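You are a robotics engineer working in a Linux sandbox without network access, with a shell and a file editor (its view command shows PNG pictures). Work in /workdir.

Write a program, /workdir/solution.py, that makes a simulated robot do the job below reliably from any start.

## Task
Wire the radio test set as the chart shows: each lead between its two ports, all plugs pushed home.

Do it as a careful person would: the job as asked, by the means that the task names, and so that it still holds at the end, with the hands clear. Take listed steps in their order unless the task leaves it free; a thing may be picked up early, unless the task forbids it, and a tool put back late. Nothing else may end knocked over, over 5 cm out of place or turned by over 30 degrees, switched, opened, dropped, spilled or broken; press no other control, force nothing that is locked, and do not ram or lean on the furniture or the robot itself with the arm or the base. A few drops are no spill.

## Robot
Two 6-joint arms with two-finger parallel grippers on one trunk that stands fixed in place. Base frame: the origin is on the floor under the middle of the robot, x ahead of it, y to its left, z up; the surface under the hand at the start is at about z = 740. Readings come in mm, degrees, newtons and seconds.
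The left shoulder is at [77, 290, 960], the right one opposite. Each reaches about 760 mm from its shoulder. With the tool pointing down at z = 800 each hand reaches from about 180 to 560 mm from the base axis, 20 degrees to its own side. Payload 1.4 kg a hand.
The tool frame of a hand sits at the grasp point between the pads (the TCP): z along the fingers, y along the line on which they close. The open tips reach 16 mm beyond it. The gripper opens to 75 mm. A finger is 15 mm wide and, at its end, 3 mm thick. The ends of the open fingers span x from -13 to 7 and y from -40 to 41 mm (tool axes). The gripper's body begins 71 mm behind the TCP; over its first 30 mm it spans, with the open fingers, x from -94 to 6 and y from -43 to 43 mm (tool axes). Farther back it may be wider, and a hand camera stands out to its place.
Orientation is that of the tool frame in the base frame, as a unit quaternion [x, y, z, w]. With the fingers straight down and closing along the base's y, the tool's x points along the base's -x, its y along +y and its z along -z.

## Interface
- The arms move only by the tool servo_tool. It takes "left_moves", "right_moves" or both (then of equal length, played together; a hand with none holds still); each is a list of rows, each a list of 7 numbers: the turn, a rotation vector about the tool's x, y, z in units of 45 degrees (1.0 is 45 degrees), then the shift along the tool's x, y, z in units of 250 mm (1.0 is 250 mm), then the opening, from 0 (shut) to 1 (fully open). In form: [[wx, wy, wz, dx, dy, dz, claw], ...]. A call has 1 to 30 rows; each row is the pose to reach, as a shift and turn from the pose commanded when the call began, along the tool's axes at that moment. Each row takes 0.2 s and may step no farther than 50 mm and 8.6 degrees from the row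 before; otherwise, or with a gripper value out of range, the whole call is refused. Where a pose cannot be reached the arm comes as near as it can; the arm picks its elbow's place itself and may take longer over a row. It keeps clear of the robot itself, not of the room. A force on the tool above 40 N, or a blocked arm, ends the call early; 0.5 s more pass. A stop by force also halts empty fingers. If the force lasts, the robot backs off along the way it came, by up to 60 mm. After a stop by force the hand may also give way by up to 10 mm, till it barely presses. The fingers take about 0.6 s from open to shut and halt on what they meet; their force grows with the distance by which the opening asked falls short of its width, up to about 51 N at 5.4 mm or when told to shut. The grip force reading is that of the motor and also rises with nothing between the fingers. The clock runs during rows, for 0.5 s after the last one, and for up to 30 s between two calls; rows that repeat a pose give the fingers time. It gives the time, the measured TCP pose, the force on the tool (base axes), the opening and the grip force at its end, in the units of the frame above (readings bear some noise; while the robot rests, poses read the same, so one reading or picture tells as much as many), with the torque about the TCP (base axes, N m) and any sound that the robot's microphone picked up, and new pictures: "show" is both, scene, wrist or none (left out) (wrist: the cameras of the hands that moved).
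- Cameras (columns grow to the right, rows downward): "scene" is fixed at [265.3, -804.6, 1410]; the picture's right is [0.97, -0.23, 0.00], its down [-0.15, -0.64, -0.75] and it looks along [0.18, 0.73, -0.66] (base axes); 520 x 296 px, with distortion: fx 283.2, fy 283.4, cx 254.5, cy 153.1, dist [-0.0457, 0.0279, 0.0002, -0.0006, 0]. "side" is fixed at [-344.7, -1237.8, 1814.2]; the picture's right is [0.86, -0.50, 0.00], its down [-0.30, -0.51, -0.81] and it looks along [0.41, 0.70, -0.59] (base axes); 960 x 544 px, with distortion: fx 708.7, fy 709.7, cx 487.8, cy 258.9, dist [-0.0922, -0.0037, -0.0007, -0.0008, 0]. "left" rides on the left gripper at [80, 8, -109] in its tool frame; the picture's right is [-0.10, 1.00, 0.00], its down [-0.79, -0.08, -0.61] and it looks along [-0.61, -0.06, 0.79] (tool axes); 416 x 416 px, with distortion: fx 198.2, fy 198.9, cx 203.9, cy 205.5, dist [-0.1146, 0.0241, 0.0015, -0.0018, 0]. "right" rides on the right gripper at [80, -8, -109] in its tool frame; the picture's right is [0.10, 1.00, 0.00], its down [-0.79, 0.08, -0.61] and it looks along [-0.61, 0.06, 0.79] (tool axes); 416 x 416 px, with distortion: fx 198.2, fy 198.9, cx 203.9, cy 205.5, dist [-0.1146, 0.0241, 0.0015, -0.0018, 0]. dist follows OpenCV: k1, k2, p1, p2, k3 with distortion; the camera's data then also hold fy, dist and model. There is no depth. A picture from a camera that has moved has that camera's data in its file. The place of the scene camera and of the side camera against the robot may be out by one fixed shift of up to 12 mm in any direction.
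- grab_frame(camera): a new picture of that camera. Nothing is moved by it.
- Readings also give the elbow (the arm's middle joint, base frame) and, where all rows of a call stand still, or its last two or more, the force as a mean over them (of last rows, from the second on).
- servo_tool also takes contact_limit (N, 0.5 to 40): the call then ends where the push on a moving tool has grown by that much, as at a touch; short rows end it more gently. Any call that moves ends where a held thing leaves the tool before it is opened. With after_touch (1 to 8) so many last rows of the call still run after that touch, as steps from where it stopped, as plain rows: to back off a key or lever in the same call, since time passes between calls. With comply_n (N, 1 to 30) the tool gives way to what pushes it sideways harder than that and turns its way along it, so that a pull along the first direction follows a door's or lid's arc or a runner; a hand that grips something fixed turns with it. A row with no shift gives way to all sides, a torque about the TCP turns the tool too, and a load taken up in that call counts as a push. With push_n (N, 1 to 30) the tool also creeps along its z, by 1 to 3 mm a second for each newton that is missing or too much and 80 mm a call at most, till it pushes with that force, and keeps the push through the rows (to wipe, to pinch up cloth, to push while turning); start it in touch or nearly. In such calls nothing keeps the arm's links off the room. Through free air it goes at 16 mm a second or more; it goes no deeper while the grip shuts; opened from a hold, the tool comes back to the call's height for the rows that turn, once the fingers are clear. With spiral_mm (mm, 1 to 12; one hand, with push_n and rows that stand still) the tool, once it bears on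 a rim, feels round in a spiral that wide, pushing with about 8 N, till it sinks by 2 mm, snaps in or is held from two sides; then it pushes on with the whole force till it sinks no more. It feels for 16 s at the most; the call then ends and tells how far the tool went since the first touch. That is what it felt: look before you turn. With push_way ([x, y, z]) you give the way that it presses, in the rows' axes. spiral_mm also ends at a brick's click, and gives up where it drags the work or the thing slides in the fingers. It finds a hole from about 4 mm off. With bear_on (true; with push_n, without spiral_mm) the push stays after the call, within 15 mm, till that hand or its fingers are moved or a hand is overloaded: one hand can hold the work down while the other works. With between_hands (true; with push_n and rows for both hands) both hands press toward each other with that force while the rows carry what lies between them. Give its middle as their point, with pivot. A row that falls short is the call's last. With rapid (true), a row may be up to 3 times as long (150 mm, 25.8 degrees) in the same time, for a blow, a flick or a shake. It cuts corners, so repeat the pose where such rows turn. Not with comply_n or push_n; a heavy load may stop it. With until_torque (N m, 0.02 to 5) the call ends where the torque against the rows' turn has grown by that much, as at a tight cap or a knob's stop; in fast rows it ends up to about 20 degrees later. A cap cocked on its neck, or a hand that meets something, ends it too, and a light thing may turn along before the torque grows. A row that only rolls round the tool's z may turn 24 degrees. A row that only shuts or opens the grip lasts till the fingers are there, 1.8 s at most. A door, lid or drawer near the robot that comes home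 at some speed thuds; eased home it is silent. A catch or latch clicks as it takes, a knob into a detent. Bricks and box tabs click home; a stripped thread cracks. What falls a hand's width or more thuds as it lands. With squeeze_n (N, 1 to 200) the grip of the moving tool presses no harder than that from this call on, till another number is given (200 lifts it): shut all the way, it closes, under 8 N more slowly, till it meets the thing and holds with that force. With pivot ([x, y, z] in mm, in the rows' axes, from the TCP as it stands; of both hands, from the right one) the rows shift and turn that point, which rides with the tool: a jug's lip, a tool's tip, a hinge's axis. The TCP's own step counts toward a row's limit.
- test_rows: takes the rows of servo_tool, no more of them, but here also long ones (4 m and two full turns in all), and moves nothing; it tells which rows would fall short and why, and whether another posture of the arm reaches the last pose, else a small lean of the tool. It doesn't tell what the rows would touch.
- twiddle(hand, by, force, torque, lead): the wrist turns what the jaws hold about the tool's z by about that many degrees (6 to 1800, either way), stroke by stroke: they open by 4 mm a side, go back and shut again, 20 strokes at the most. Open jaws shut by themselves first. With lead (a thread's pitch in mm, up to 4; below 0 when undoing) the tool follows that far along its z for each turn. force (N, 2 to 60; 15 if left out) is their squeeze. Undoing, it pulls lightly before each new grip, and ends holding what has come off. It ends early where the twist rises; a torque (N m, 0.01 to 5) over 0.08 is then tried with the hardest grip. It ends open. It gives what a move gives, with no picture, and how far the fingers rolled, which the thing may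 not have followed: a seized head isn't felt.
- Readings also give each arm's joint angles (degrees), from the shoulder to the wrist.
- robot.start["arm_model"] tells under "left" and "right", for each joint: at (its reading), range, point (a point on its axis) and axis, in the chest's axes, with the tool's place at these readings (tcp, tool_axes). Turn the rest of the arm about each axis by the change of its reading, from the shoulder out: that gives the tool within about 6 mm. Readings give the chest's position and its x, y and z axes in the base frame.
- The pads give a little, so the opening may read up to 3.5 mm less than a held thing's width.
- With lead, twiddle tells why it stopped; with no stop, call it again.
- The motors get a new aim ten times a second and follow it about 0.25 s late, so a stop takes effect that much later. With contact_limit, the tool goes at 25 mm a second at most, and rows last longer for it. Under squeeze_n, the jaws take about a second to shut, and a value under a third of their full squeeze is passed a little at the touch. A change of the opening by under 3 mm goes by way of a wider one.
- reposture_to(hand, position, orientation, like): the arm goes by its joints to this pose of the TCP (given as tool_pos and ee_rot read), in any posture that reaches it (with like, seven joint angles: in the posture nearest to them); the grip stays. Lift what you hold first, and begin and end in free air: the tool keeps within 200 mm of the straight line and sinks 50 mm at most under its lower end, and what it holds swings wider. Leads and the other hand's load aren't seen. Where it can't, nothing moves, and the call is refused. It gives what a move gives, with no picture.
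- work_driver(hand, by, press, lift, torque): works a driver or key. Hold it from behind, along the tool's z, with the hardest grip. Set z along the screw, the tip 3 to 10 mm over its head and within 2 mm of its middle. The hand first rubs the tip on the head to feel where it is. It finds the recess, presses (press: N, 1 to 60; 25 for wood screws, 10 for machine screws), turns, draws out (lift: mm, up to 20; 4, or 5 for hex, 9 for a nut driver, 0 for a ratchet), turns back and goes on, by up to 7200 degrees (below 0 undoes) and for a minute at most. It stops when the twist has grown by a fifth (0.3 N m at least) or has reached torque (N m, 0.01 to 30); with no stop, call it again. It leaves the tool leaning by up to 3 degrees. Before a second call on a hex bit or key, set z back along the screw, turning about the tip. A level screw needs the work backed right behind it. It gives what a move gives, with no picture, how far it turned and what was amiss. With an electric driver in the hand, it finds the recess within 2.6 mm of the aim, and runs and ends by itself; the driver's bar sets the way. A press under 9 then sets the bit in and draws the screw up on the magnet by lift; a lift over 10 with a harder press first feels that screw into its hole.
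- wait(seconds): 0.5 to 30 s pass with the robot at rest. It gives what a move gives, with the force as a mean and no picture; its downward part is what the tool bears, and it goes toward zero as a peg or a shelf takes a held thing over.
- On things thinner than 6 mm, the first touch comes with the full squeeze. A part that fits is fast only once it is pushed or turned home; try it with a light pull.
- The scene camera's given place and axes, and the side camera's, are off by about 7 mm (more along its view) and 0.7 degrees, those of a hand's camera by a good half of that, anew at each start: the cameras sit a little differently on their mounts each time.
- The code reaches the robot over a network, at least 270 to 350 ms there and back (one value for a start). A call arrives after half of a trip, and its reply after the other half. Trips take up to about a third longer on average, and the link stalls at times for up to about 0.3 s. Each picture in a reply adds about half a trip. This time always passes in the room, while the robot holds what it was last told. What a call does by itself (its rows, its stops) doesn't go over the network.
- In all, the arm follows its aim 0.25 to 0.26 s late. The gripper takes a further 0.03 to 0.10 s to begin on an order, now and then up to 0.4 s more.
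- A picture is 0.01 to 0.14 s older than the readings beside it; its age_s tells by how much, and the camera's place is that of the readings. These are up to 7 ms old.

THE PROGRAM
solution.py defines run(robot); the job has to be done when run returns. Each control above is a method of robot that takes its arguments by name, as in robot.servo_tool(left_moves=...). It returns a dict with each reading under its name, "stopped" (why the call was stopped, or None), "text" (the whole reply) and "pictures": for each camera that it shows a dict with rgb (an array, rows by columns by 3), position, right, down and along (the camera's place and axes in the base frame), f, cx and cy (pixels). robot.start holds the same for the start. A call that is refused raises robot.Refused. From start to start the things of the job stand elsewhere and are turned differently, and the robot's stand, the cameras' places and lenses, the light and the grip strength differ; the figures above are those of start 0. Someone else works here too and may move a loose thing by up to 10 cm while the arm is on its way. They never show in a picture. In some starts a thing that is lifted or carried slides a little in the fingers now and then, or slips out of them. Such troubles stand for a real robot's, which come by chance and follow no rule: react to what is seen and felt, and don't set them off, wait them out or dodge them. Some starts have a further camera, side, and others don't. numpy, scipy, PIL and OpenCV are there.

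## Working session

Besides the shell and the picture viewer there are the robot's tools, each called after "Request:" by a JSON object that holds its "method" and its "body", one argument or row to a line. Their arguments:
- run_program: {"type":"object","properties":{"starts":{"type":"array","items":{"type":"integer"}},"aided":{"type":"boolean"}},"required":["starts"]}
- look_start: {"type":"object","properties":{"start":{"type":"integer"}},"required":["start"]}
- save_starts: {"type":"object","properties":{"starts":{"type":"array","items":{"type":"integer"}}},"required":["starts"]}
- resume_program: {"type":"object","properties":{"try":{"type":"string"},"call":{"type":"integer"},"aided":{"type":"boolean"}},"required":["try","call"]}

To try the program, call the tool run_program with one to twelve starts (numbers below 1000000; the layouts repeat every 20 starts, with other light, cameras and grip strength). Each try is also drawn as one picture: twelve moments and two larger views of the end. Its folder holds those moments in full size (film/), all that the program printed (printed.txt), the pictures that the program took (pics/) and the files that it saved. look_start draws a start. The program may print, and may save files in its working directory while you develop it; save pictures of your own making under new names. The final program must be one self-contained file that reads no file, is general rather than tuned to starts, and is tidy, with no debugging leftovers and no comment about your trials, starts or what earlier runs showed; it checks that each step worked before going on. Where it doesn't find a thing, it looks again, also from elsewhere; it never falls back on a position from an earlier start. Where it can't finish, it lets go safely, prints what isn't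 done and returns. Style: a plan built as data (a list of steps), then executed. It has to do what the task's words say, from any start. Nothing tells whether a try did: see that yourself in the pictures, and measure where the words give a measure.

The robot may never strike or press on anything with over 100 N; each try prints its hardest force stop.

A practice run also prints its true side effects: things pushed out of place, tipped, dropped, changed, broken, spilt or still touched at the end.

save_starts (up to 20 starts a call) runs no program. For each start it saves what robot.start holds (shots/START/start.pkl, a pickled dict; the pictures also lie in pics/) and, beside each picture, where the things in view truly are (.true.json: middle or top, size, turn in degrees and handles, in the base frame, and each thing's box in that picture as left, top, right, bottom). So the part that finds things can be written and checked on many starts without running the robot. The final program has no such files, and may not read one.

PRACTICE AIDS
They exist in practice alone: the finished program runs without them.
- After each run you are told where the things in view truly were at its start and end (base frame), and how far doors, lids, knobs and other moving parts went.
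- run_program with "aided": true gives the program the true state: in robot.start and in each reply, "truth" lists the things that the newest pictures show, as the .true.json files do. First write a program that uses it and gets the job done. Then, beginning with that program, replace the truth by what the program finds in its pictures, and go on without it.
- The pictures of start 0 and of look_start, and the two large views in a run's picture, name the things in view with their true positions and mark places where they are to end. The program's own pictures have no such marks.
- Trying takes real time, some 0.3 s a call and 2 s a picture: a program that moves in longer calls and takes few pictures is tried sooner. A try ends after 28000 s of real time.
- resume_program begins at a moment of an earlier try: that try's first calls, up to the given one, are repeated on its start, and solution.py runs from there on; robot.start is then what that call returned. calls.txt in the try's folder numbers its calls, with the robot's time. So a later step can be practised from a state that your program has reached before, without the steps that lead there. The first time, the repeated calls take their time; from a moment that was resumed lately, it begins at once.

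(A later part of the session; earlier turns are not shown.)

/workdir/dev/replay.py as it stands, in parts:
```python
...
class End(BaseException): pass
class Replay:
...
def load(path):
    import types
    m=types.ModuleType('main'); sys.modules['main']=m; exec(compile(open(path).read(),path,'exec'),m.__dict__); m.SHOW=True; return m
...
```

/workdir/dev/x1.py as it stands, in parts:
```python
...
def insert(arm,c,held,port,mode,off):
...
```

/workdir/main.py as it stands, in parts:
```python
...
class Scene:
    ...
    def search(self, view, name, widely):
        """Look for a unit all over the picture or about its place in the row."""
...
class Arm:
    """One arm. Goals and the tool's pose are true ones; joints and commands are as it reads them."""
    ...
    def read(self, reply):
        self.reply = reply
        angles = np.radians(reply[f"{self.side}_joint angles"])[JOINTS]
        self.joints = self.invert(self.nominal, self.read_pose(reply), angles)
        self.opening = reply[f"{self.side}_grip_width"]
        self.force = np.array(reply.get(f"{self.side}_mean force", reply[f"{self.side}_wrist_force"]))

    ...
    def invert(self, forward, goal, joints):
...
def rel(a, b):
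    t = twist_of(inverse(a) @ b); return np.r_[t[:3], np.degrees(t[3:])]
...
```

```bash
cd /workdir && cat dev/replay.py; cat > dev/trace.py <<'E'
"""trace.py RUN a-b : joints, commands, bias per follow call"""
import sys,io,contextlib,numpy as np
sys.path.insert(0,'/workdir/dev')
from replay import *
run=sys.argv[1]; a,b=map(int,sys.argv[2].split('-'))
m=load(f'/workdir/runs/{run}/main.py'); rb=Replay(run); m.SHOW=True
f=m.Arm.follow
np.set_printoptions(precision=2,suppress=True,linewidth=200,sign=' ')
D=np.degrees
def new(s,goals,*x,**k):
    j0=s.joints.copy(); b0=s.bias.copy()
    r=f(s,goals,*x,**k)
    if a<=rb.k<=b:
        want=s.invert(s.true,goals[-1],s.joints)
        print(rb.k,sys._getframe(1).f_code.co_name,len(goals),'want',D(want-j0),'got',D(s.joints-j0),'\n     cmd-j',D(s.command-s.joints),'bias',D(b0),'fr',D(s.friction),'f',s.force.round(),'rel',m.rel(goals[-1],s.tool).round(1),file=sys.stderr)
    if rb.k>b: raise End('done')
    return r
m.Arm.follow=new
with contextlib.redirect_stdout(io.StringIO()):
    try: m.run(rb)
    except End as e: pass
E
python dev/trace.py 015_start0 14-40
```

```text
"""replay a recorded try with a given build; hooks may be set by the caller"""
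import pickle,sys,numpy as np
class End(BaseException): pass
class Replay:
    class Refused(Exception): pass
    def __init__(s,run,strict=False):
        s.start,s.log=pickle.load(open(f'/workdir/runs/{run}/log.pkl','rb')); s.k=0; s.strict=strict; s.last=s.start
    def count(s): return s.k
    def __getattr__(s,name):
        def call(**kw):
            if s.k>=len(s.log): raise End('log ended')
            n,k,r,_=s.log[s.k]; s.k+=1
            if n!=name or set(k)!=set(kw): raise End(f'diverged at call {s.k}: {name} {list(kw)} vs {n} {list(k)}')
            if isinstance(r,tuple): raise s.Refused(r[1])
            s.last=r; return r
        return call
def load(path):
    import types
    m=types.ModuleType('main'); sys.modules['main']=m; exec(compile(open(path).read(),path,'exec'),m.__dict__); m.SHOW=True; return m
def states(run,calls=None,quiet=True,src=None):
    """replay; snapshots of scene and arms just before the call after each given one; all views"""
    import copy,io,contextlib
    m=load(src or f'/workdir/runs/{run}/main.py'); rb=Replay(run); arms={}; out={}; views={}
    init=m.Arm.__init__
    def new(s,*a): init(s,*a); arms[s.side]=s
    m.Arm.__init__=new
    vinit=m.View.__init__
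    def vnew(s,*a,**k): vinit(s,*a,**k); views[rb.k]=s
    m.View.__init__=vnew
    def snap():
        sc=arms['left'].scene
        return copy.deepcopy(dict(scene={k:v for k,v in sc.__dict__.items()},**{k:{a:b for a,b in v.__dict__.items() if a not in('robot','scene','reply')} for k,v in arms.items()}))
    class Spy:
        start=rb.start; Refused=rb.Refused; count=rb.count
        def __getattr__(s,name):
            def call(**kw):
                if calls is None or rb.k in calls: out[rb.k]=snap()
                if calls and rb.k>=max(calls): raise End('done')
                return getattr(rb,name)(**kw)
            return call
    with contextlib.redirect_stdout(io.StringIO() if quiet else sys.stdout):
        try: m.run(Spy())
        except End as e: why=str(e)
        else: why='ran'
    print('replay:',why)
    return m,rb,arms,out,views14 move 6 want [14.89  6.37  2.64 -9.    0.61 14.99] got [14.55  6.59  2.76 -9.4   0.56 14.89] 
     cmd-j [ 0.37  0.76 -0.86 -0.31  0.59  0.49] bias [-0.19 -0.18 -0.18  0.25 -0.13 -0.26] fr [ 0.33  0.94  0.84  0.61  0.68  0.53] f [-2.  1.  0.] rel [-0.8  1.6  1.8  0.  -0.  -0.2]
15 move 8 want [  5.17 -15.57  51.39 -78.4    6.57  -9.86] got [  5.25 -15.69  51.74 -77.19   6.84  -9.6 ] 
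     cmd-j [ 0.25  1.05  0.36 -1.8   0.43 -0.77] bias [ 0.04 -0.17 -0.13  0.3  -0.09 -0.04] fr [ 0.32  0.95  0.78  0.73  0.63  0.55] f [ 0.  0.  1.] rel [ 7.   1.4 -2.1 -0.4  1.4 -0. ]
16 creep 2 want [ -0.     9.01  -0.   -11.73  -0.    -0.61] got [  0.14   9.29   0.43 -11.98   0.1   -0.56] 
     cmd-j [ 0.11  0.66 -0.08 -0.62  0.32 -0.67] bias [-0.06  0.1  -0.42 -1.06 -0.2  -0.23] fr [ 0.32  0.9   0.78  0.69  0.63  0.55] f [ 0. -0.  1.] rel [ 4.   0.1 -1.  -0.1  0.4  0.1]
17 creep 1 want [-0.08  0.48 -0.   -1.55 -0.09 -0.35] got [-0.07  0.42  0.01 -1.33 -0.11 -0.51] 
     cmd-j [ 0.16  0.73 -0.11 -0.83  0.42 -0.51] bias [-0.   -0.23 -0.17  0.07 -0.01 -0.12] fr [ 0.32  0.9   0.78  0.69  0.63  0.55] f [-0.  0.  2.] rel [ 0.6  0.1 -0.3  0.   0.2  0.2]
18 creep 3 want [ 0.08  5.89 -0.   -6.03  0.09  0.04] got [ 0.2   5.77 -0.16 -5.23  0.28  0.13] 
     cmd-j [-0.05  0.84  0.04 -1.63  0.12 -0.63] bias [-0.   -0.17 -0.17 -0.14 -0.01  0.04] fr [ 0.32  0.9   0.78  0.69  0.63  0.55] f [-0.  1.  2.] rel [ 1.4  0.  -0.2 -0.2  0.5  0.1]
20 move 17 want [ 27.24  15.34 -47.17  35.25  30.4   27.13] got [ 27.43  14.98 -47.24  35.95  30.47  27.15] 
     cmd-j [-0.2   1.2  -0.89 -1.5  -0.51 -0.61] bias [-0.   -0.17 -0.17 -0.14 -0.01  0.04] fr [ 0.3   0.93  0.76  0.76  0.6   0.55] f [-2.  2.  1.] rel [-0.7 -0.5 -2.1 -0.   0.1  0.3]
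21 creep 3 want [-0.88  0.76 -0.97 -1.18  0.   -1.12] got [-0.87  0.73 -0.83 -1.17 -0.13 -0.95] 
     cmd-j [-0.21  1.24 -1.02 -1.51 -0.37 -0.78] bias [ 0.09  0.27 -0.12 -0.75  0.1  -0.06] fr [ 0.3   0.93  0.76  0.76  0.6   0.55] f [-2.  2.  1.] rel [ 0.9  0.1 -0.3  0.1  0.1 -0.1]
22 plug_in 11 want [-1.64  1.63 -3.08  0.42 -0.96 -1.63] got [-0.89  1.67 -2.57  2.09 -0.99 -1.79] 
     cmd-j [-0.97  1.2  -1.53 -1.66 -0.35 -0.62] bias [ 0.08  0.31 -0.26 -0.75  0.23 -0.23] fr [ 0.3   0.93  0.76  0.76  0.6   0.55] f [-6.  3.  2.] rel [10.9  1.4 -4.7 -0.3  1.5  1.9]
23 push_home 15 want [-2.89 -0.24 -7.2  13.22 -6.31  3.28] got [-2.88 -0.39 -7.24 13.72 -6.67  2.94] 
     cmd-j [-0.28  1.13 -0.91 -0.03 -0.2  -0.31] bias [ 0.08  0.31 -0.26 -0.75  0.23 -0.23] fr [ 0.3   0.93  0.76  0.76  0.6   0.55] f [-4.  2.  3.] rel [ 0.7  0.  -1.1  0.2  0.4  0.5]
25 move 6 want [ 1.71 -7.73  1.55  6.87  1.06  1.41] got [ 1.42 -6.87  1.12  6.67  0.58  1.27] 
     cmd-j [ 0.32 -1.75  1.01  0.67  0.92  0.51] bias [ 0.02  0.04 -0.18 -0.29  0.04 -0.09] fr [ 0.3   0.93  0.76  0.76  0.6   0.55] f [ 2. -2. -1.] rel [ 2.3  0.1  4.5  0.1  0.4  0.1]
26 move 12 want [-43.72  -9.72   4.08  39.29 -31.03 -31.89] got [-43.37  -9.55   4.    39.22 -30.81 -31.69] 
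     cmd-j [-0.35  0.8  -0.87  0.54 -0.58 -0.75] bias [ 0.02  0.04 -0.18 -0.29  0.04 -0.09] fr [ 0.3   0.9   0.75  0.77  0.6   0.56] f [-3. -0. -0.] rel [-0.2 -1.5  0.8 -0.2  0.   0.2]
27 move 14 want [24.16  4.2  10.33 -4.8  46.51 94.29] got [23.98  3.82 10.85 -5.35 46.03 93.7 ] 
     cmd-j [ 0.2   1.3  -1.44  1.04  0.92  0.96] bias [-0.04 -0.1  -0.12 -0.22  0.03 -0.19] fr [ 0.28  0.94  0.8   0.82  0.63  0.61] f [-2.  2.  1.] rel [ 0.4  1.2  0.1  0.1  0.5  0.2]
28 creep 2 want [-0.8   4.17  0.   -3.91  1.1  -1.52] got [-0.53  4.51 -0.66 -3.64  1.08 -0.79] 
     cmd-j [-0.33  0.97 -0.78 -0.87  0.94 -0.9 ] bias [-0.08  0.36 -0.64  0.22  0.29  0.35] fr [ 0.28  0.94  0.8   0.85  0.63  0.67] f [-2.  1.  1.] rel [ 1.2 -3.4 -1.4  0.2  0.  -0.6]
29 creep 1 want [-0.28 -0.   -0.    0.72 -0.   -0.25] got [-0.11  0.24 -0.04  1.19  0.07 -0.32] 
     cmd-j [-0.5   0.73 -0.73  0.35  0.87 -0.83] bias [-0.05  0.03  0.02 -0.02  0.31 -0.22] fr [ 0.28  0.94  0.8   0.76  0.63  0.67] f [-1.  1.  1.] rel [ 1.   2.1  0.2 -0.3 -0.1  0.7]
30 creep 1 want [ 0.   -0.   -0.18  0.    0.2   0.82] got [-0.12 -0.03  0.04 -0.24  0.03  0.58] 
     cmd-j [-0.38  0.76 -0.95  0.6   1.04  0.67] bias [-0.22 -0.21  0.07 -0.41  0.24 -0.16] fr [ 0.28  0.94  0.8   0.76  0.63  0.69] f [-2.  1.  1.] rel [ 0.4  0.9  0.7 -0.1  0.2  0.1]
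31 creep 4 want [ 0.    2.76  0.   -2.75  0.   -0.  ] got [-0.21  2.38 -0.2  -3.4   0.12  0.27] 
     cmd-j [-0.17  1.14 -0.75 -0.27  0.91  0.4 ] bias [-0.1  -0.18 -0.15 -0.16  0.4  -0.02] fr [ 0.28  0.94  0.8   0.76  0.63  0.69] f [-2.  1.  1.] rel [-2.6 -5.1 -1.   0.7  0.  -1.3]
32 creep 2 want [ 0.64  0.56  0.    0.95  0.   -0.05] got [ 0.3   0.26 -0.    0.61  0.14 -0.13] 
     cmd-j [ 0.21  1.06 -0.74  0.94  0.78  0.53] bias [-0.1  -0.18 -0.15 -0.16  0.4  -0.02] fr [ 0.28  0.94  0.8   0.76  0.63  0.69] f [-1.  1.  1.] rel [-2.6 -1.9  0.3  0.2 -0.1 -0.6]
34 move 19 want [-12.32  -8.96  32.28 -86.45 -36.31 -88.97] got [-11.96  -9.17  32.17 -85.75 -36.06 -88.75] 
     cmd-j [-0.38  1.13 -0.85 -1.67 -0.51 -0.95] bias [-0.1  -0.18 -0.15 -0.16  0.4  -0.02] fr [ 0.28  0.96  0.78  0.83  0.64  0.71] f [-2. -0.  2.] rel [ 0.8 -1.6 -0.7 -0.   0.3  0.1]
35 creep 6 want [ -0.51  11.11   3.89 -26.74   0.    -2.73] got [ -0.25   8.6    6.06 -24.82  -0.67  -1.93] 
     cmd-j [-0.6   3.49 -1.53 -3.05  0.19 -1.61] bias [-0.1   0.17 -0.07 -0.84  0.13 -0.24] fr [ 0.28  0.96  0.78  0.83  0.64  0.71] f [-8. -1. 30.] rel [  2.9  -1.7 -11.2   0.7   1.6  -0.4]
36 creep 4 want [ 0.04  2.62 -2.23 -1.88  1.38 -0.47] got [ 0.03  0.14 -0.01 -0.28  0.14 -0.08] 
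     cmd-j [-0.37  3.46 -3.16 -2.73  1.94 -1.2 ] bias [-0.06  0.02 -0.14 -0.3   0.17 -0.1 ] fr [ 0.28  0.96  0.78  0.83  0.64  0.71] f [-13.   0.  35.] rel [  2.2  -1.2 -11.1   1.1   1.4  -0.1]
37 creep 3 want [ 0.    2.47 -2.22 -1.6   1.23 -0.4 ] got [ 0.  0. -0.  0. -0.  0.] 
     cmd-j [-0.34  3.45 -3.15 -2.74  2.03 -1.2 ] bias [-0.06  0.02 -0.14 -0.3   0.17 -0.1 ] fr [ 0.28  0.96  0.78  0.83  0.64  0.71] f [-13.   0.  33.] rel [  2.3  -1.2 -11.1   1.1   1.4  -0.1]
38 creep 3 want [ 0.    2.47 -2.22 -1.6   1.23 -0.4 ] got [ 0.  0.  0.  0.  0.  0.] 
     cmd-j [-0.34  3.45 -3.15 -2.74  2.03 -1.2 ] bias [-0.06  0.02 -0.14 -0.3   0.17 -0.1 ] fr [ 0.28  0.96  0.78  0.83  0.64  0.71] f [-12.  -0.  32.] rel [  2.3  -1.2 -11.1   1.1   1.4  -0.1]
39 plug_in 11 want [ 0.11  2.87 -5.94  1.64  1.95 -0.56] got [ 0.47 -0.25 -0.23  0.96  0.43 -0.24] 
     cmd-j [ 0.  0.  0.  0.  0.  0.] bias [-0.06  0.02 -0.14 -0.3   0.17 -0.1 ] fr [ 0.28  0.96  0.78  0.83  0.64  0.71] f [-2. -1.  8.] rel [  8.8  -0.3 -25.7   1.6   2.    0.2]
40 push_home 15 want [-1.25 -6.53 -9.65 23.34 -0.27  1.29] got [-0.67 -6.23 -8.72 23.62 -0.39  0.88] 
     cmd-j [-0.61  0.67 -1.85  0.25 -0.16 -0.39] bias [-0.06  0.02 -0.14 -0.3   0.17 -0.1 ] fr [ 0.28  0.96  0.78  0.83  0.64  0.71] f [-5.  0.  2.] rel [10.4 -1.9 -3.9  0.4  1.5  1. ]
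```

```bash
cd /workdir && cat > dev/an1.py <<'E'
import re,sys,glob,numpy as np
rows=[]
for f in sorted(glob.glob(f'runs/{sys.argv[1]}_start*/notes.txt')):
    L=open(f).read().split('\n'); col=None
    for i,l in enumerate(L):
        if l.startswith('== connect'): col=l.split()[2]
        if ' in hand ' in l and ' shut ' in L[i-1]:
            m=re.search(r'in hand (\S+) \[(.*?)\] (\S+) \[(.*?)\] pitch (\S+)',l)
            fit,a,b,c=float(m[1]),list(map(float,m[2].split())),float(m[3]),list(map(float,m[4].split()))
            sw=b>max(fit+.03,.45) and abs(c[1])>8
            j=i; 
            while ' probe ' not in L[j] and j<i+4: j+=1
            ok=any('snap' in x for x in L[j+1:j+3] if ' push ' in x)
            t=re.search(r"\[\('.*",l)
            rows.append((f[9:16],l.split()[0],col,fit,a,b,c,sw,ok,t[0] if t else '',re.search(r'standoff \d+ (\[.*?\])',L[i+1])[1],re.search(r'(ready \[.*?\])',L[i+2])[1] if 'ready' in L[i+2] else '',re.search(r'(probe \[.*?\])',L[j])[1] if 'probe' in L[j] else ''))
print(len(rows),'swung',sum(r[7] for r in rows),'ok if swung',sum(r[8] for r in rows if r[7]),'ok if not',sum(r[8] for r in rows if not r[7]),'of',sum(not r[7] for r in rows))
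for r in rows:
    if not r[7] and not r[8]: print(*r[:7],*r[9:])
E
python dev/an1.py 015 | cut -c1-210
```

```text
169 swung 86 ok if swung 1 ok if not 64 of 83
start0/ 34 blue 0.53 [-1.1, -0.2] 0.56 [-2.8, 11.3] [('blu', 441, 232, 771, -1, 98)] [-14.7 -2.2 -2.7] ready [-15.1 -1.4 6.1] probe [-15.2 -1.5 5. ]
start0/ 77 blue 0.32 [1.1, -0.0] 0.26 [0.2, 17.7] [('blu', 441, 233, 759, 4, 95)] [-21.5 -3.4 -10.7] ready [-18.9 3.7 -10.6] probe [-5.7 -0.6 -19.2]
start0/ 204 red 0.34 [-0.6, 0.5] 0.39 [0.3, 9.4] [('red', 445, 47, 774, -2, 97)] [-14.3 -0.8 5.2] ready [-3.7 -1. 6.4] probe [-2.3 2.2 -10. ]
start0/ 258 yellow 0.47 [0.5, 1.4] 0.44 [-1.2, 10.2] [('yel', 437, 340, 773, 179, 91)] [-15.1 -4.2 3.9] ready [-2.3 0.4 5.4] probe [5.9 0.9 1.4]
start0/ 330 black -0.01 [-0.3, -0.0] 0.05 [0.3, -23.7] [('whi', 431, -158, 768, 0, 96)] [-15.9 2.4 1.6] ready [-2.9 -0.4 5.1] probe [7. -1.1 1.3]
start0/ 363 black -0.02 [-0.2, -0.0] -0.01 [0.2, -23.5] [('whi', 394, -165, 747, -1, 90)] [-16.1 3.7 2.7] ready [-2.9 0. 5.9] probe [10.9 1.8 5. ]
start0/ 548 black 0.39 [1.1, -0.1] 0.43 [-1.0, -10.5]  [-18. -0.8 0.9] ready [-7.8 0.1 -0.3] probe [-1.3 0.5 -0.3]
start0/ 714 orange 0.41 [-2.4, -1.5] 0.36 [-2.4, 14.7] [('ora', 432, -292, 768, -1, 98)] [-16.6 3.4 -0.6] ready [-1.7 0.1 6.1] probe [7.2 -1.4 1.5]
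start0/ 851 black 0.33 [-3.3, 0.1] 0.61 [-2.5, 8.0]  [-16.2 5.6 -4. ] ready [-3.5 -0. 6.6] probe [-0.4 3.5 -5.4]
start1/ 763 blue 0.58 [-2.9, -0.3] 0.39 [-1.7, -10.8] [('blu', 441, 290, 774, 0, 99)] [-14.1 4.7 5.4] ready [-4.1 3.7 7. ] probe [1.4 4.7 -0.2]
start3/ 340 yellow 0.39 [-1.9, -0.0] 0.54 [-3.3, 8.0] [('yel', 437, -2, 772, 0, 94)] [-16.3 -1. -3.8] ready [-5.6 0.3 3.5] probe [2.1 1.5 1.2]
start3/ 370 yellow 0.38 [-1.7, 0.1] 0.53 [-3.1, 7.5] [('yel', 440, -4, 773, 0, 93)] [-13.7 -4. 2.8] ready [-3.8 -0.5 4.2] probe [2.3 2.5 -0.7]
start3/ 552 blue 0.59 [-1.7, 0.1] 0.62 [-1.8, -1.8] [('blu', 447, 135, 769, 0, 98)] [-11.7 -0.7 1.5] ready [-2.9 0.5 4.5] probe [-1.5 3.3 -4.8]
start4/ 62 red 0.34 [-4.2, 0.6] 0.38 [-2.8, 8.5] [('red', 439, -57, 771, -2, 98)] [-17.7 -4.4 -0.6] ready [-3.7 0.2 5.1] probe [0.6 -3.7 0.1]
start4/ 474 orange 0.39 [2.5, 0.3] 0.39 [0.8, 14.8] [('ora', 456, -393, 787, 0, 98)] [-1.1 1. 22.3]  
start5/ 19 yellow 0.46 [-0.8, 0.8] 0.44 [-1.9, 17.6] [('yel', 437, 294, 772, 0, 91)] [-15.2 -1.1 1.6] ready [-5. -0.2 4.9] probe [2.4 2.4 -3.3]
start5/ 34 yellow 0.29 [0.2, 0.1] 0.37 [-2.1, 8.2] [('yel', 439, 49, 774, 1, 93)] [-16.7 -1.8 3.8] ready [-4.1 -1.3 5.4] probe [-0.6 1.4 -4.1]
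start5/ 828 black 0.35 [3.5, 0.1] 0.39 [-0.0, 12.1]  [-13.4 3.6 3. ]  
start6/ 34 white 0.09 [-0.9, 0.3] 0.16 [-2.7, -7.6] [('whi', 449, -401, 772, -1, 96)] [-14.6 -1.7 4.2] ready [-5.5 0.3 1.2] probe [1.5 0.5 0.4]
```

```bash
cd /workdir && cat >> dev/an1.py <<'E'
print()
A=[]
for r in rows:
    if not r[7] and r[8] and r[12]:
        p=list(map(float,r[12][7:-1].split())); A.append((r[3],r[4][0],r[4][1],*p,r[2] in('yellow',),r[2]=='black',r[2]=='white'))
A=np.array(A); np.set_printoptions(precision=2,suppress=True,linewidth=200)
use=A[:,0]>.33
print(len(A),use.sum(),'probe mean',A[:,3:6].mean(0),'sd',A[:,3:6].std(0))
print('applied',A[use,1].mean(),A[use,1].std(),'corr',np.polyfit(A[use,1],A[use,5],1))
z0=A[:,5]-A[:,1]*use; print('without correction',z0.mean(),z0.std())
print(np.c_[A[:,:2],A[:,3:],z0][np.argsort(A[:,1])][::2])
E
python dev/an1.py 015 | sed -n '/^$/,$p'
```

```text
64 46 probe mean [ 2.83  0.05 -0.24] sd [1.32 0.85 1.23]
applied -1.065217391304348 1.7218818561835374 corr [0.51 0.04]
without correction 0.521875 1.136121245455343
[[ 0.4  -4.8   2.    1.1  -2.9   0.    0.    0.    1.9 ]
 [ 0.48 -4.2   0.8   3.3  -2.8   0.    0.    0.    1.4 ]
 [ 0.46 -3.3   1.9  -0.6  -3.6   0.    0.    0.   -0.3 ]
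 [ 0.53 -2.5   2.8   0.2  -0.8   0.    0.    0.    1.7 ]
 [ 0.45 -2.4   1.4  -0.5  -1.5   0.    0.    0.    0.9 ]
 [ 0.41 -2.3   4.3  -0.   -0.8   1.    0.    0.    1.5 ]
 [ 0.55 -1.9   2.4   0.3  -1.    0.    0.    0.    0.9 ]
 [ 0.39 -1.7   2.7   0.1  -1.3   0.    0.    1.    0.4 ]
 [ 0.19 -1.7   0.5   1.5  -0.3   0.    0.    1.   -0.3 ]
 [ 0.28 -1.5   2.7  -0.2   2.5   1.    0.    0.    2.5 ]
 [ 0.55 -1.4   3.6   0.2  -0.7   0.    0.    0.    0.7 ]
 [ 0.35 -1.3   2.6   0.4  -0.6   0.    0.    0.    0.7 ]
 [ 0.51 -1.1   1.5   0.7  -1.2   0.    0.    0.   -0.1 ]
 [ 0.33 -0.9   5.1   0.    0.4   1.    0.    0.    0.4 ]
 [ 0.47 -0.9   2.8  -1.    0.1   0.    0.    0.    1.  ]
 [ 0.37 -0.7   4.    0.1  -0.6   0.    0.    0.    0.1 ]
 [ 0.6  -0.7   3.6   0.4   0.5   0.    0.    0.    1.2 ]
 [ 0.17 -0.4   2.2  -0.6  -0.1   0.    0.    1.   -0.1 ]
 [ 0.34 -0.3   1.3   0.4  -0.7   0.    0.    1.   -0.4 ]
 [ 0.29 -0.3   1.   -0.1   0.7   0.    0.    0.    0.7 ]
 [ 0.27 -0.1   2.1  -1.1  -0.7   0.    0.    0.   -0.7 ]
 [ 0.53 -0.1   2.9  -0.2  -0.3   0.    0.    0.   -0.2 ]
 [ 0.42 -0.    2.8   0.1   0.7   0.    0.    0.    0.7 ]
 [ 0.36  0.1   3.   -0.1   0.4   0.    0.    1.    0.3 ]
 [ 0.28  0.3   0.2  -1.    0.1   0.    0.    0.    0.1 ]
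 [ 0.29  0.4   2.5   0.2  -0.6   1.    0.    0.   -0.6 ]
 [ 0.39  0.6   6.1   0.2   0.5   1.    0.    0.   -0.1 ]
 [ 0.22  1.1   3.   -0.6   1.8   0.    0.    0.    1.8 ]
 [ 0.28  2.3   5.   -0.2  -0.5   1.    0.    0.   -0.5 ]
 [ 0.51  3.4   2.1  -0.3  -0.4   0.    0.    0.   -3.8 ]
 [ 0.34  4.7   1.8  -0.2   3.5   0.    0.    1.   -1.2 ]
 [ 0.27  5.2   1.9  -0.    1.1   0.    0.    1.    1.1 ]]
```

```bash
cd /workdir && cat dev/evalh.py | head -50; python dev/pics.py 015_start0 a 20 34 137 150 204 258 330 714 crop=108,100,308,300 s=2 c=4
```

```text
import sys; sys.path.insert(0,'/workdir/dev')
from views import *; from pics import *
m=__import__('replay').load('/workdir/main.py')
def cases(runs):
    for run in runs:
        for d in views(run):
            if d['kind']=='plug_in':
                v,sc=make(m,d); tool=v.pose@d['tic']
                tr=[t for t in d['truth'] if t['name']==d['colour']+' plug' and np.linalg.norm(np.array(t['centre'])-tool[:3,3])<40]
                yield d,v,tool,(tr[0] if tr else None)
pitch=lambda p: np.degrees(np.arcsin(p[2,0]))
```

View /workdir/v/a.png

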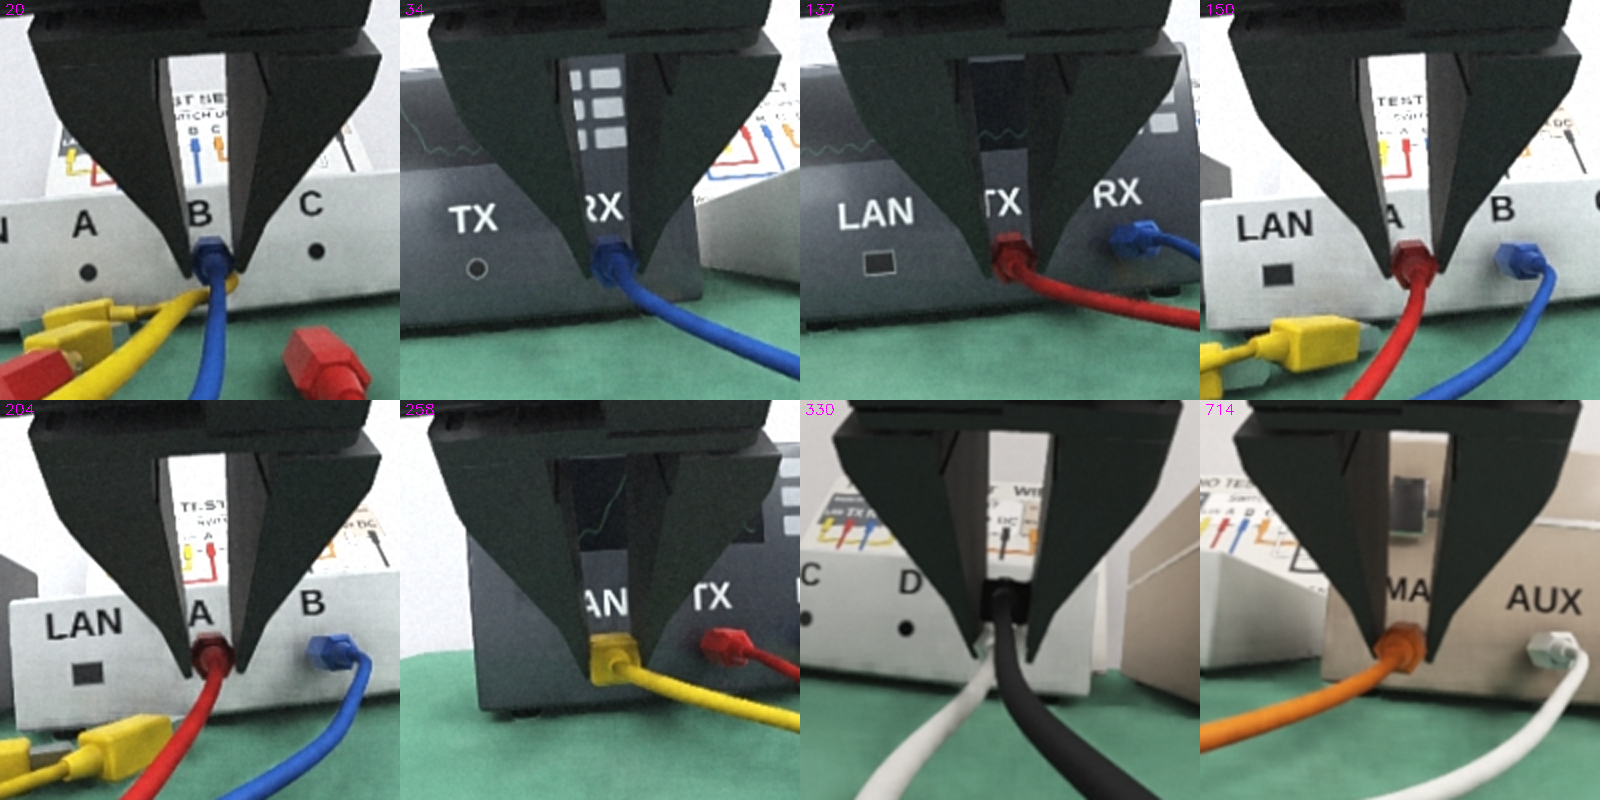

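```bash
cd /workdir && cat > dev/brief.py <<'E'
"""brief.py RUN [from-to] : one line per grasp"""
import re,sys
L=open(f'/workdir/runs/{sys.argv[1]}/notes.txt').read().split('\n')
a,b=map(int,sys.argv[2].split('-')) if len(sys.argv)>2 else (0,10**6)
out=[];k=0;loc=''
for l in L:
    w=l.split()
    if not w: continue
    if w[0].isdigit(): k=int(w[0])
    if not a<=k<=b: continue
    st=' STOP' if 'stopped' in l or 'blocked' in l else ''
    if w[0]=='==': out.append(re.sub(r"[(),']|connect ",'',l))
    elif w[0]=='FAILED': out.append('FAILED')
    elif w[0]=='stock': pass
    elif w[3]=='locate':
        m=re.search(r'locate \d+ (\[.*?\]) (\[.*?\])',l); loc+=' L'+re.sub(r'[ ]','',m[1]).replace('0.','.'); last=re.sub(' ','',m[2])
    elif w[3]=='grip':
        m=re.search(r"grip (\w)\w+ \((.*?)\) (\d+) (\d+) work (\d+) (False|\(.*?\))",l)
        out.append(f"  {k} {w[1]}{loc[-30:]} {last} {m[1]} {re.sub(r'[, ]+',' ',m[2]).replace(chr(39),'').strip()} c{m[4]}"+(f" w{m[5]}->{m[6].replace(' ','')}" if m[6]!='False' else '')); loc=''
    elif not out: pass
    elif w[3]=='hover': out[-1]+=f' h{w[5]}'+st
    elif w[3]=='down': out[-1]=re.sub(r' d\[.*\]$','',out[-1])+st+' d'+re.search(r'\[.*?\]',l)[0].replace(' ',',')
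    elif w[3]=='shut': out[-1]+=f' s{w[4]}'+st
    elif w[3]=='standoff': out[-1]+=st
    elif w[3]=='in': out[-1]+=f' i{w[5]}'
    elif w[3]=='probe': out[-1]+=' p'+re.search(r'\[.*?\]',l)[0].replace(' ',',')+st
    elif w[3]=='push': out[-1]+=(' SNAP' if 'snap' in l else ' x')+st
    elif w[3]=='seat': out[-1]+=' '+w[4][:3]+w[7]+'/'+w[8].strip('[')
    elif w[3]=='survey': out[-1]+=' '+' '.join(w[4:9])
    else: out[-1]+=' {'+' '.join(w[3:9])+'}'
print('\n'.join(out))
E
python dev/brief.py 015_start2 | cut -c1-200
```

```text
== survey left left [15, 0, 6] ['switch',
== survey right right [12, 15, 18] ['switch',
== take_stock
== yellow switch LAN
  14 62s L[.65,.65] [(377,-27,-6),(385,58,-5)] l work c0 h0.43 d[1.4,-0.4,0.1] s14.2 i0.28 {ready [-2.7 -0.1 6.4] f[-3. 2.} p[2.7,-0.2,2.5] SNAP
== yellow analyser LAN
  25 91s L[.67] [(390,57,25)] l work c0 h0.6 d[0.3,-0.9,-0.1] s14.5 i0.4 {ready [-2.8 -0.1 5.5] f[-2. 0.} p[5.4,0.1,0.7] SNAP
== red analyser TX
  40 126s L[.84,.8] [(415,-159,-1),(414,-244,-5)] l work c0 h0.51 d[-1.7,1.7,0.8] s14.5 i0.47 {ready [-4.1 0.3 4.8] f[-2. 0.} p[3.4,0.3,0.5] SNAP
== red switch A
  55 170s L[.64] L[.78] [(399,-193,-93)] l work c51 h0.2
  59 192s L[.78] [(399,-194,-92)] l body 7 33 0 0 c99 w62->(453,-104,0) h0.37 d[2.2,2.1,6.4]
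  70 226s L[.77] [(399,-194,-92)] l body 7 48 0 0 c105 w59->(453,-104,0) h0.25 d[-0.7,-1.3,0.9] s14.2
  80 266s L[.81] [(459,-102,-47)] r work c40 h0.53 d[0.8,-0.9,-0.3] s14.5 i0.46 {ready [-3. -3.2 4.5] f[-1. -1.} p[1.9,-0.6,-3.6] SNAP
== black switch DC
  95 303s L[.87,.87] [(425,-416,27),(386,-340,27)] r work c0 h0.88 d[0.9,0.9,-0.1] s14.2 i0.42 {ready [-10.9 -0.4 -0.7] f[-18. -0.} p[-10.,-0.1,-4.7] STOP i0.67 STOP {ready [5. -0.6 13.4] f[-3. 0.} p[
== black chamber DC
  115 348s L[.86] [(429,-416,2)] r work c0 h0.92 d[-0.2,-0.4,-0.7] s14.2 i0.39 {ready [-2.5 -0.3 4.4] f[-2. 2.} p[3.2,-2.6,-0.6] SNAP
== white switch D
  130 386s L[.85,.82] L[.88,.85] [(491,-123,10),(459,-290,-20)] r cable 0 33 0 0 c120 w597->(455,-141,10) h0.87 d[-0.5,-0.2,-1.6] s1.8
  141 410s L[.87,.84] [(457,-138,10),(459,-290,-21)] r work c0 h0.88 d[0.1,-0.4,-0.2] s14.5 i0.34 {ready [-2.5 -0.2 3.6] f[-2. 1.} p[1.8,-0.2,3.5] SNAP
== white chamber AUX
  154 443s L[.84] [(458,-293,-1)] r boot 18 0 0 c99 w505->(458,-275,-1) h0.84 d[-0.2,-0.5,-0.2] s1.0
  162 460s L[.86] [(461,-293,3)] r cable 0 18 0 0 c112 w440->(461,-275,3) h0.84 d[2.,-0.,-0.] s2.2
  171 480s L[.85] [(457,-278,8)] r work c0 h0.87 d[-0.3,-0.3,0.1] s14.5 i0.51 {ready [-4.8 0.2 4.6] f[-2. 1.} p[2.3,0.1,-1.,] SNAP
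== blue switch B
  188 529s] L[.83] L[.87,.76] L[.83,.34] [(488,286,5),(497,208,27)] l cable 4 48 0 0 c349 w2272->(461,244,-13) h0.3 d[0.8,0.3,0.6] s0.0
  200 562s8,.7] L[.83] L[.88,.68] L[.83] [(488,286,5)] l body 0 48 0 0 c163 w0->(398,304,5) h0.76 d[2.9,1.2,1.2] s14.5
  213 598s] L[.74] L[.86,.77] L[.71,.39] [(402,307,26),(496,200,3)] l cable 3 48 0 0 c339 w2529->(460,236,3) h0.5 d[-0.7,-0.1,1.,] s0.8
  224 629s,.77] L[.73] L[.85,.76] L[.71] [(402,306,26)] l body 0 18 0 0 c302 w0->(420,288,26) h0.85 d[0.9,-0.2,0.7] s14.5
  237 664s] L[.85,.72] L[.77] L[.86,.72] [(419,289,25),(496,199,3)] l cable 3 18 0 0 c595 w2280->(442,253,3) h0.0
  243 683s5,.71] L[.8] L[.85,.72] L[.79] [(420,288,25)] l body 0 4 0 0 c211 w0->(366,288,25) h0.86 d[-0.3,1.3,-1.5] s14.5
  251 511s L[.84] [(366,294,39)] r work c0 h0.79 d[-2.5,-0.9,-1.4] s14.5 i0.41 {ready [-7.4 -0.5 0.7] f[-6. 1.} p[-2.9,5.5,-4.7] i0.35 {ready [1.1 7. 17.5] f[-4. 1.} p[2.9,6.1,7.6] x i0.4 STOP {ready 
FAILED
== blue analyser RX
  288 708s L[.9] [(458,-167,-59)] l work c0 h0.64 d[0.2,-0.3,0.9] s14.5 i0.53 {ready [-2.7 0.3 5.6] f[-2. 1.} p[2.9,-0.2,-0.3] SNAP
== orange switch C
  303 846s L[.67,.58] [(333,-483,-18),(394,-404,-9)] r cable 4 4 0 0 c166 w792->(358,-296,-9) h0.0
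  305 853s L[.6,.6] [(333,-484,-17),(394,-404,-8)] r cable 3 4 0 0 c161 w868->(358,-296,-8) h0.0
  307 860s L[.6,.6] [(333,-484,-17),(395,-404,-8)] r cable 1 33 0 0 c169 w882->(377,-512,-8) h0.46 d[1.4,-0.2,0.3] s1.5
  316 883s L[.71,.68] [(366,-514,-22),(330,-523,-3)] r body 7 18 0 3.5 c146 w766->(348,-478,-22) h0.67 d[1.1,-0.2,1.1] s13.5
  324 902s L[.7,.68] [(344,-480,-24),(330,-523,-3)] r body 0 18 0 0 c124 w0->(344,-462,-24) h0.73 d[2.9,-1.2,0.8] s14.5
  332 921s L[.69,.66] [(340,-463,-24),(330,-523,-3)] r body 0 4 0 0 c151 w0->(340,-463,-24) h0.73 d[0.2,-0.5,0.1] s14.5
  340 938s L[.71,.68] [(339,-464,-23),(330,-524,-3)] r body 0 33 0 0 c177 w0->(339,-464,-23) h0.65 d[0.9,-0.8,0.,] s14.5
FAILED
== orange chamber MAIN
  350 960s L[.7,.69] [(330,-524,-3),(338,-464,-22)] r body 0 18 0 0 c67 w0->(348,-524,-3) h0.74 d[-0.5,0.1,-0.5] s14.5
  358 978s L[.71,.64] [(347,-525,-5),(338,-464,-23)] r body 0 4 0 0 c84 w0->(347,-525,-5) h0.71 d[-0.5,-0.6,-0.,] s14.5
  366 995s L[.72,.65] [(347,-525,-5),(338,-464,-22)] r body 0 33 0 0 c112 w0->(347,-525,-5) h0.69 d[-1.,0.3,-1.1] s14.5
  374 1013s L[.7,.63] [(345,-527,-5),(338,-464,-23)] r body 7 18 0 0 c138 w0->(345,-527,-5) h0.73 d[3.3,-2.7,1.2] s14.5
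  384 1034s L[.68,.67] [(342,-528,-7),(338,-464,-23)] r body -7 18 0 0 c174 w0->(360,-528,-7) h0.71 d[-0.4,-0.6,0.4] s14.5
  393 1054s L[.7,.62] [(359,-529,-9),(338,-464,-23)] r work c0 h0.59 d[-0.9,1.3,-1.,] s14.5 i0.53 {ready [-3.4 0.3 6.4] f[-2. 0.} p[2.8,0.2,-0.8] SNAP
== inspect ora0.72/0.2 whi0.78/0.3 bla0.8/-0.3 whi0.64/0.3 bla0.76/1.4 yel0.71/-0.1 red0.84/0.2 yel0.63/-0.5 red0.8/0.1 blu0.81/-0.2
== orange switch C
  410 1106s L[.68] [(378,-442,-24)] r cable 0 33 0 0 c147 w395->(378,-514,-24) h0.67 d[-1.3,0.8,-1.4] s1.2
  419 1129s L[.61] [(392,-490,-18)] r body -7 48 0 0 c145 w329->(356,-490,-18) h0.61 d[-1.6,0.9,-0.6] s14.2
  427 1150s L[.79] [(384,-464,3)] r cable 0 18 0 0 c173 w505->(348,-482,3) h0.0
  429 1159s L[.72] [(384,-463,3)] r boot 18 0 0 c163 w856->(348,-481,3) h0.71 d[-1.,0.3,-1.7] s1.0
  436 1174s L[.69] [(387,-464,-1)] r boot 33 0 0 c169 w860->(351,-482,-1) h0.68 d[-0.6,-0.1,-0.7] s0.0
  443 1190s L[.7] [(389,-463,-9)] r cable 0 4 0 0 c192 w850->(353,-481,-9) h0.66 d[0.3,-0.8,0.5] s2.0
  451 1210s L[.73] [(366,-442,35)] r body -7 33 0 0 c171 w460->(348,-496,35) h0.68 d[-0.2,1.6,-0.8] s14.5
FAILED
== blue switch B
FAILED
== inspect ora0.73/0.1 whi0.76/0.3 bla0.81/-0.4 whi0.7/0.3 bla0.79/1.3 yel0.71/-0.3 red0.8/0.2 yel0.63/-0.3 red0.79/0.2 blu0.81/-0.1
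== blue switch B
FAILED
== orange switch C
  470 1275s L[.87] L[.47] L[.55] L[.67] [(346,-483,53)] r body 0 18 0 0 c77 w0->(346,-483,-27) h0.72 d[-0.8,1.2,-0.4] s14.5
  478 1298s L[.77] [(379,-455,2)] r boot 18 0 0 c153 w345->(343,-491,2) h0.73 d[2.2,-0.5,-0.,] s12.8
  486 1315s L[.72] [(380,-453,2)] r cable 0 18 0 0 c155 w704->(344,-489,2) h0.74 d[0.2,-0.5,-0.3] s2.5
  495 1337s L[.77] L[.68] [(370,-434,37)] r body -7 33 0 0 c147 w518->(352,-488,37) h0.68 d[0.5,0.2,0.,] s14.5
  503 1358s L[.69] [(350,-477,48)] r work c0 h0.6 d[1.8,0.1,0.5] s14.5 i0.49 {ready [-3.2 -0.8 5.5] f[-2. -0.} p[2.4,0.4,-0.8] SNAP
== inspect ora0.73/0.2 whi0.78/0.2 bla0.8/-0.4 ora0.79/-0.4 whi0.63/0.4 bla0.83/1.3 yel0.7/0.2 red0.81/0.3 yel0.65/-0.4 red0.81/0.2 blu0.79/-0.3
== blue switch B
FAILED
== inspect ora0.74/-0. whi0.76/0.1 bla0.85/-0.5 ora0.78/-0.1 whi0.68/0.3 bla0.84/1.2 yel0.7/0.3 red0.82/0.5 yel0.64/-0.3 red0.8/0.2 blu0.78/-0.2
== blue switch B
FAILED
== inspect ora0.74/0. whi0.77/0.3 bla0.82/-0.3 ora0.8/-0.5 whi0.62/0.3 bla0.86/1.4 yel0.71/0.3 red0.8/0.4 yel0.63/-0.3 red0.81/0.1 blu0.79/-0.2
== release left
== release right
== park left
== park right
```

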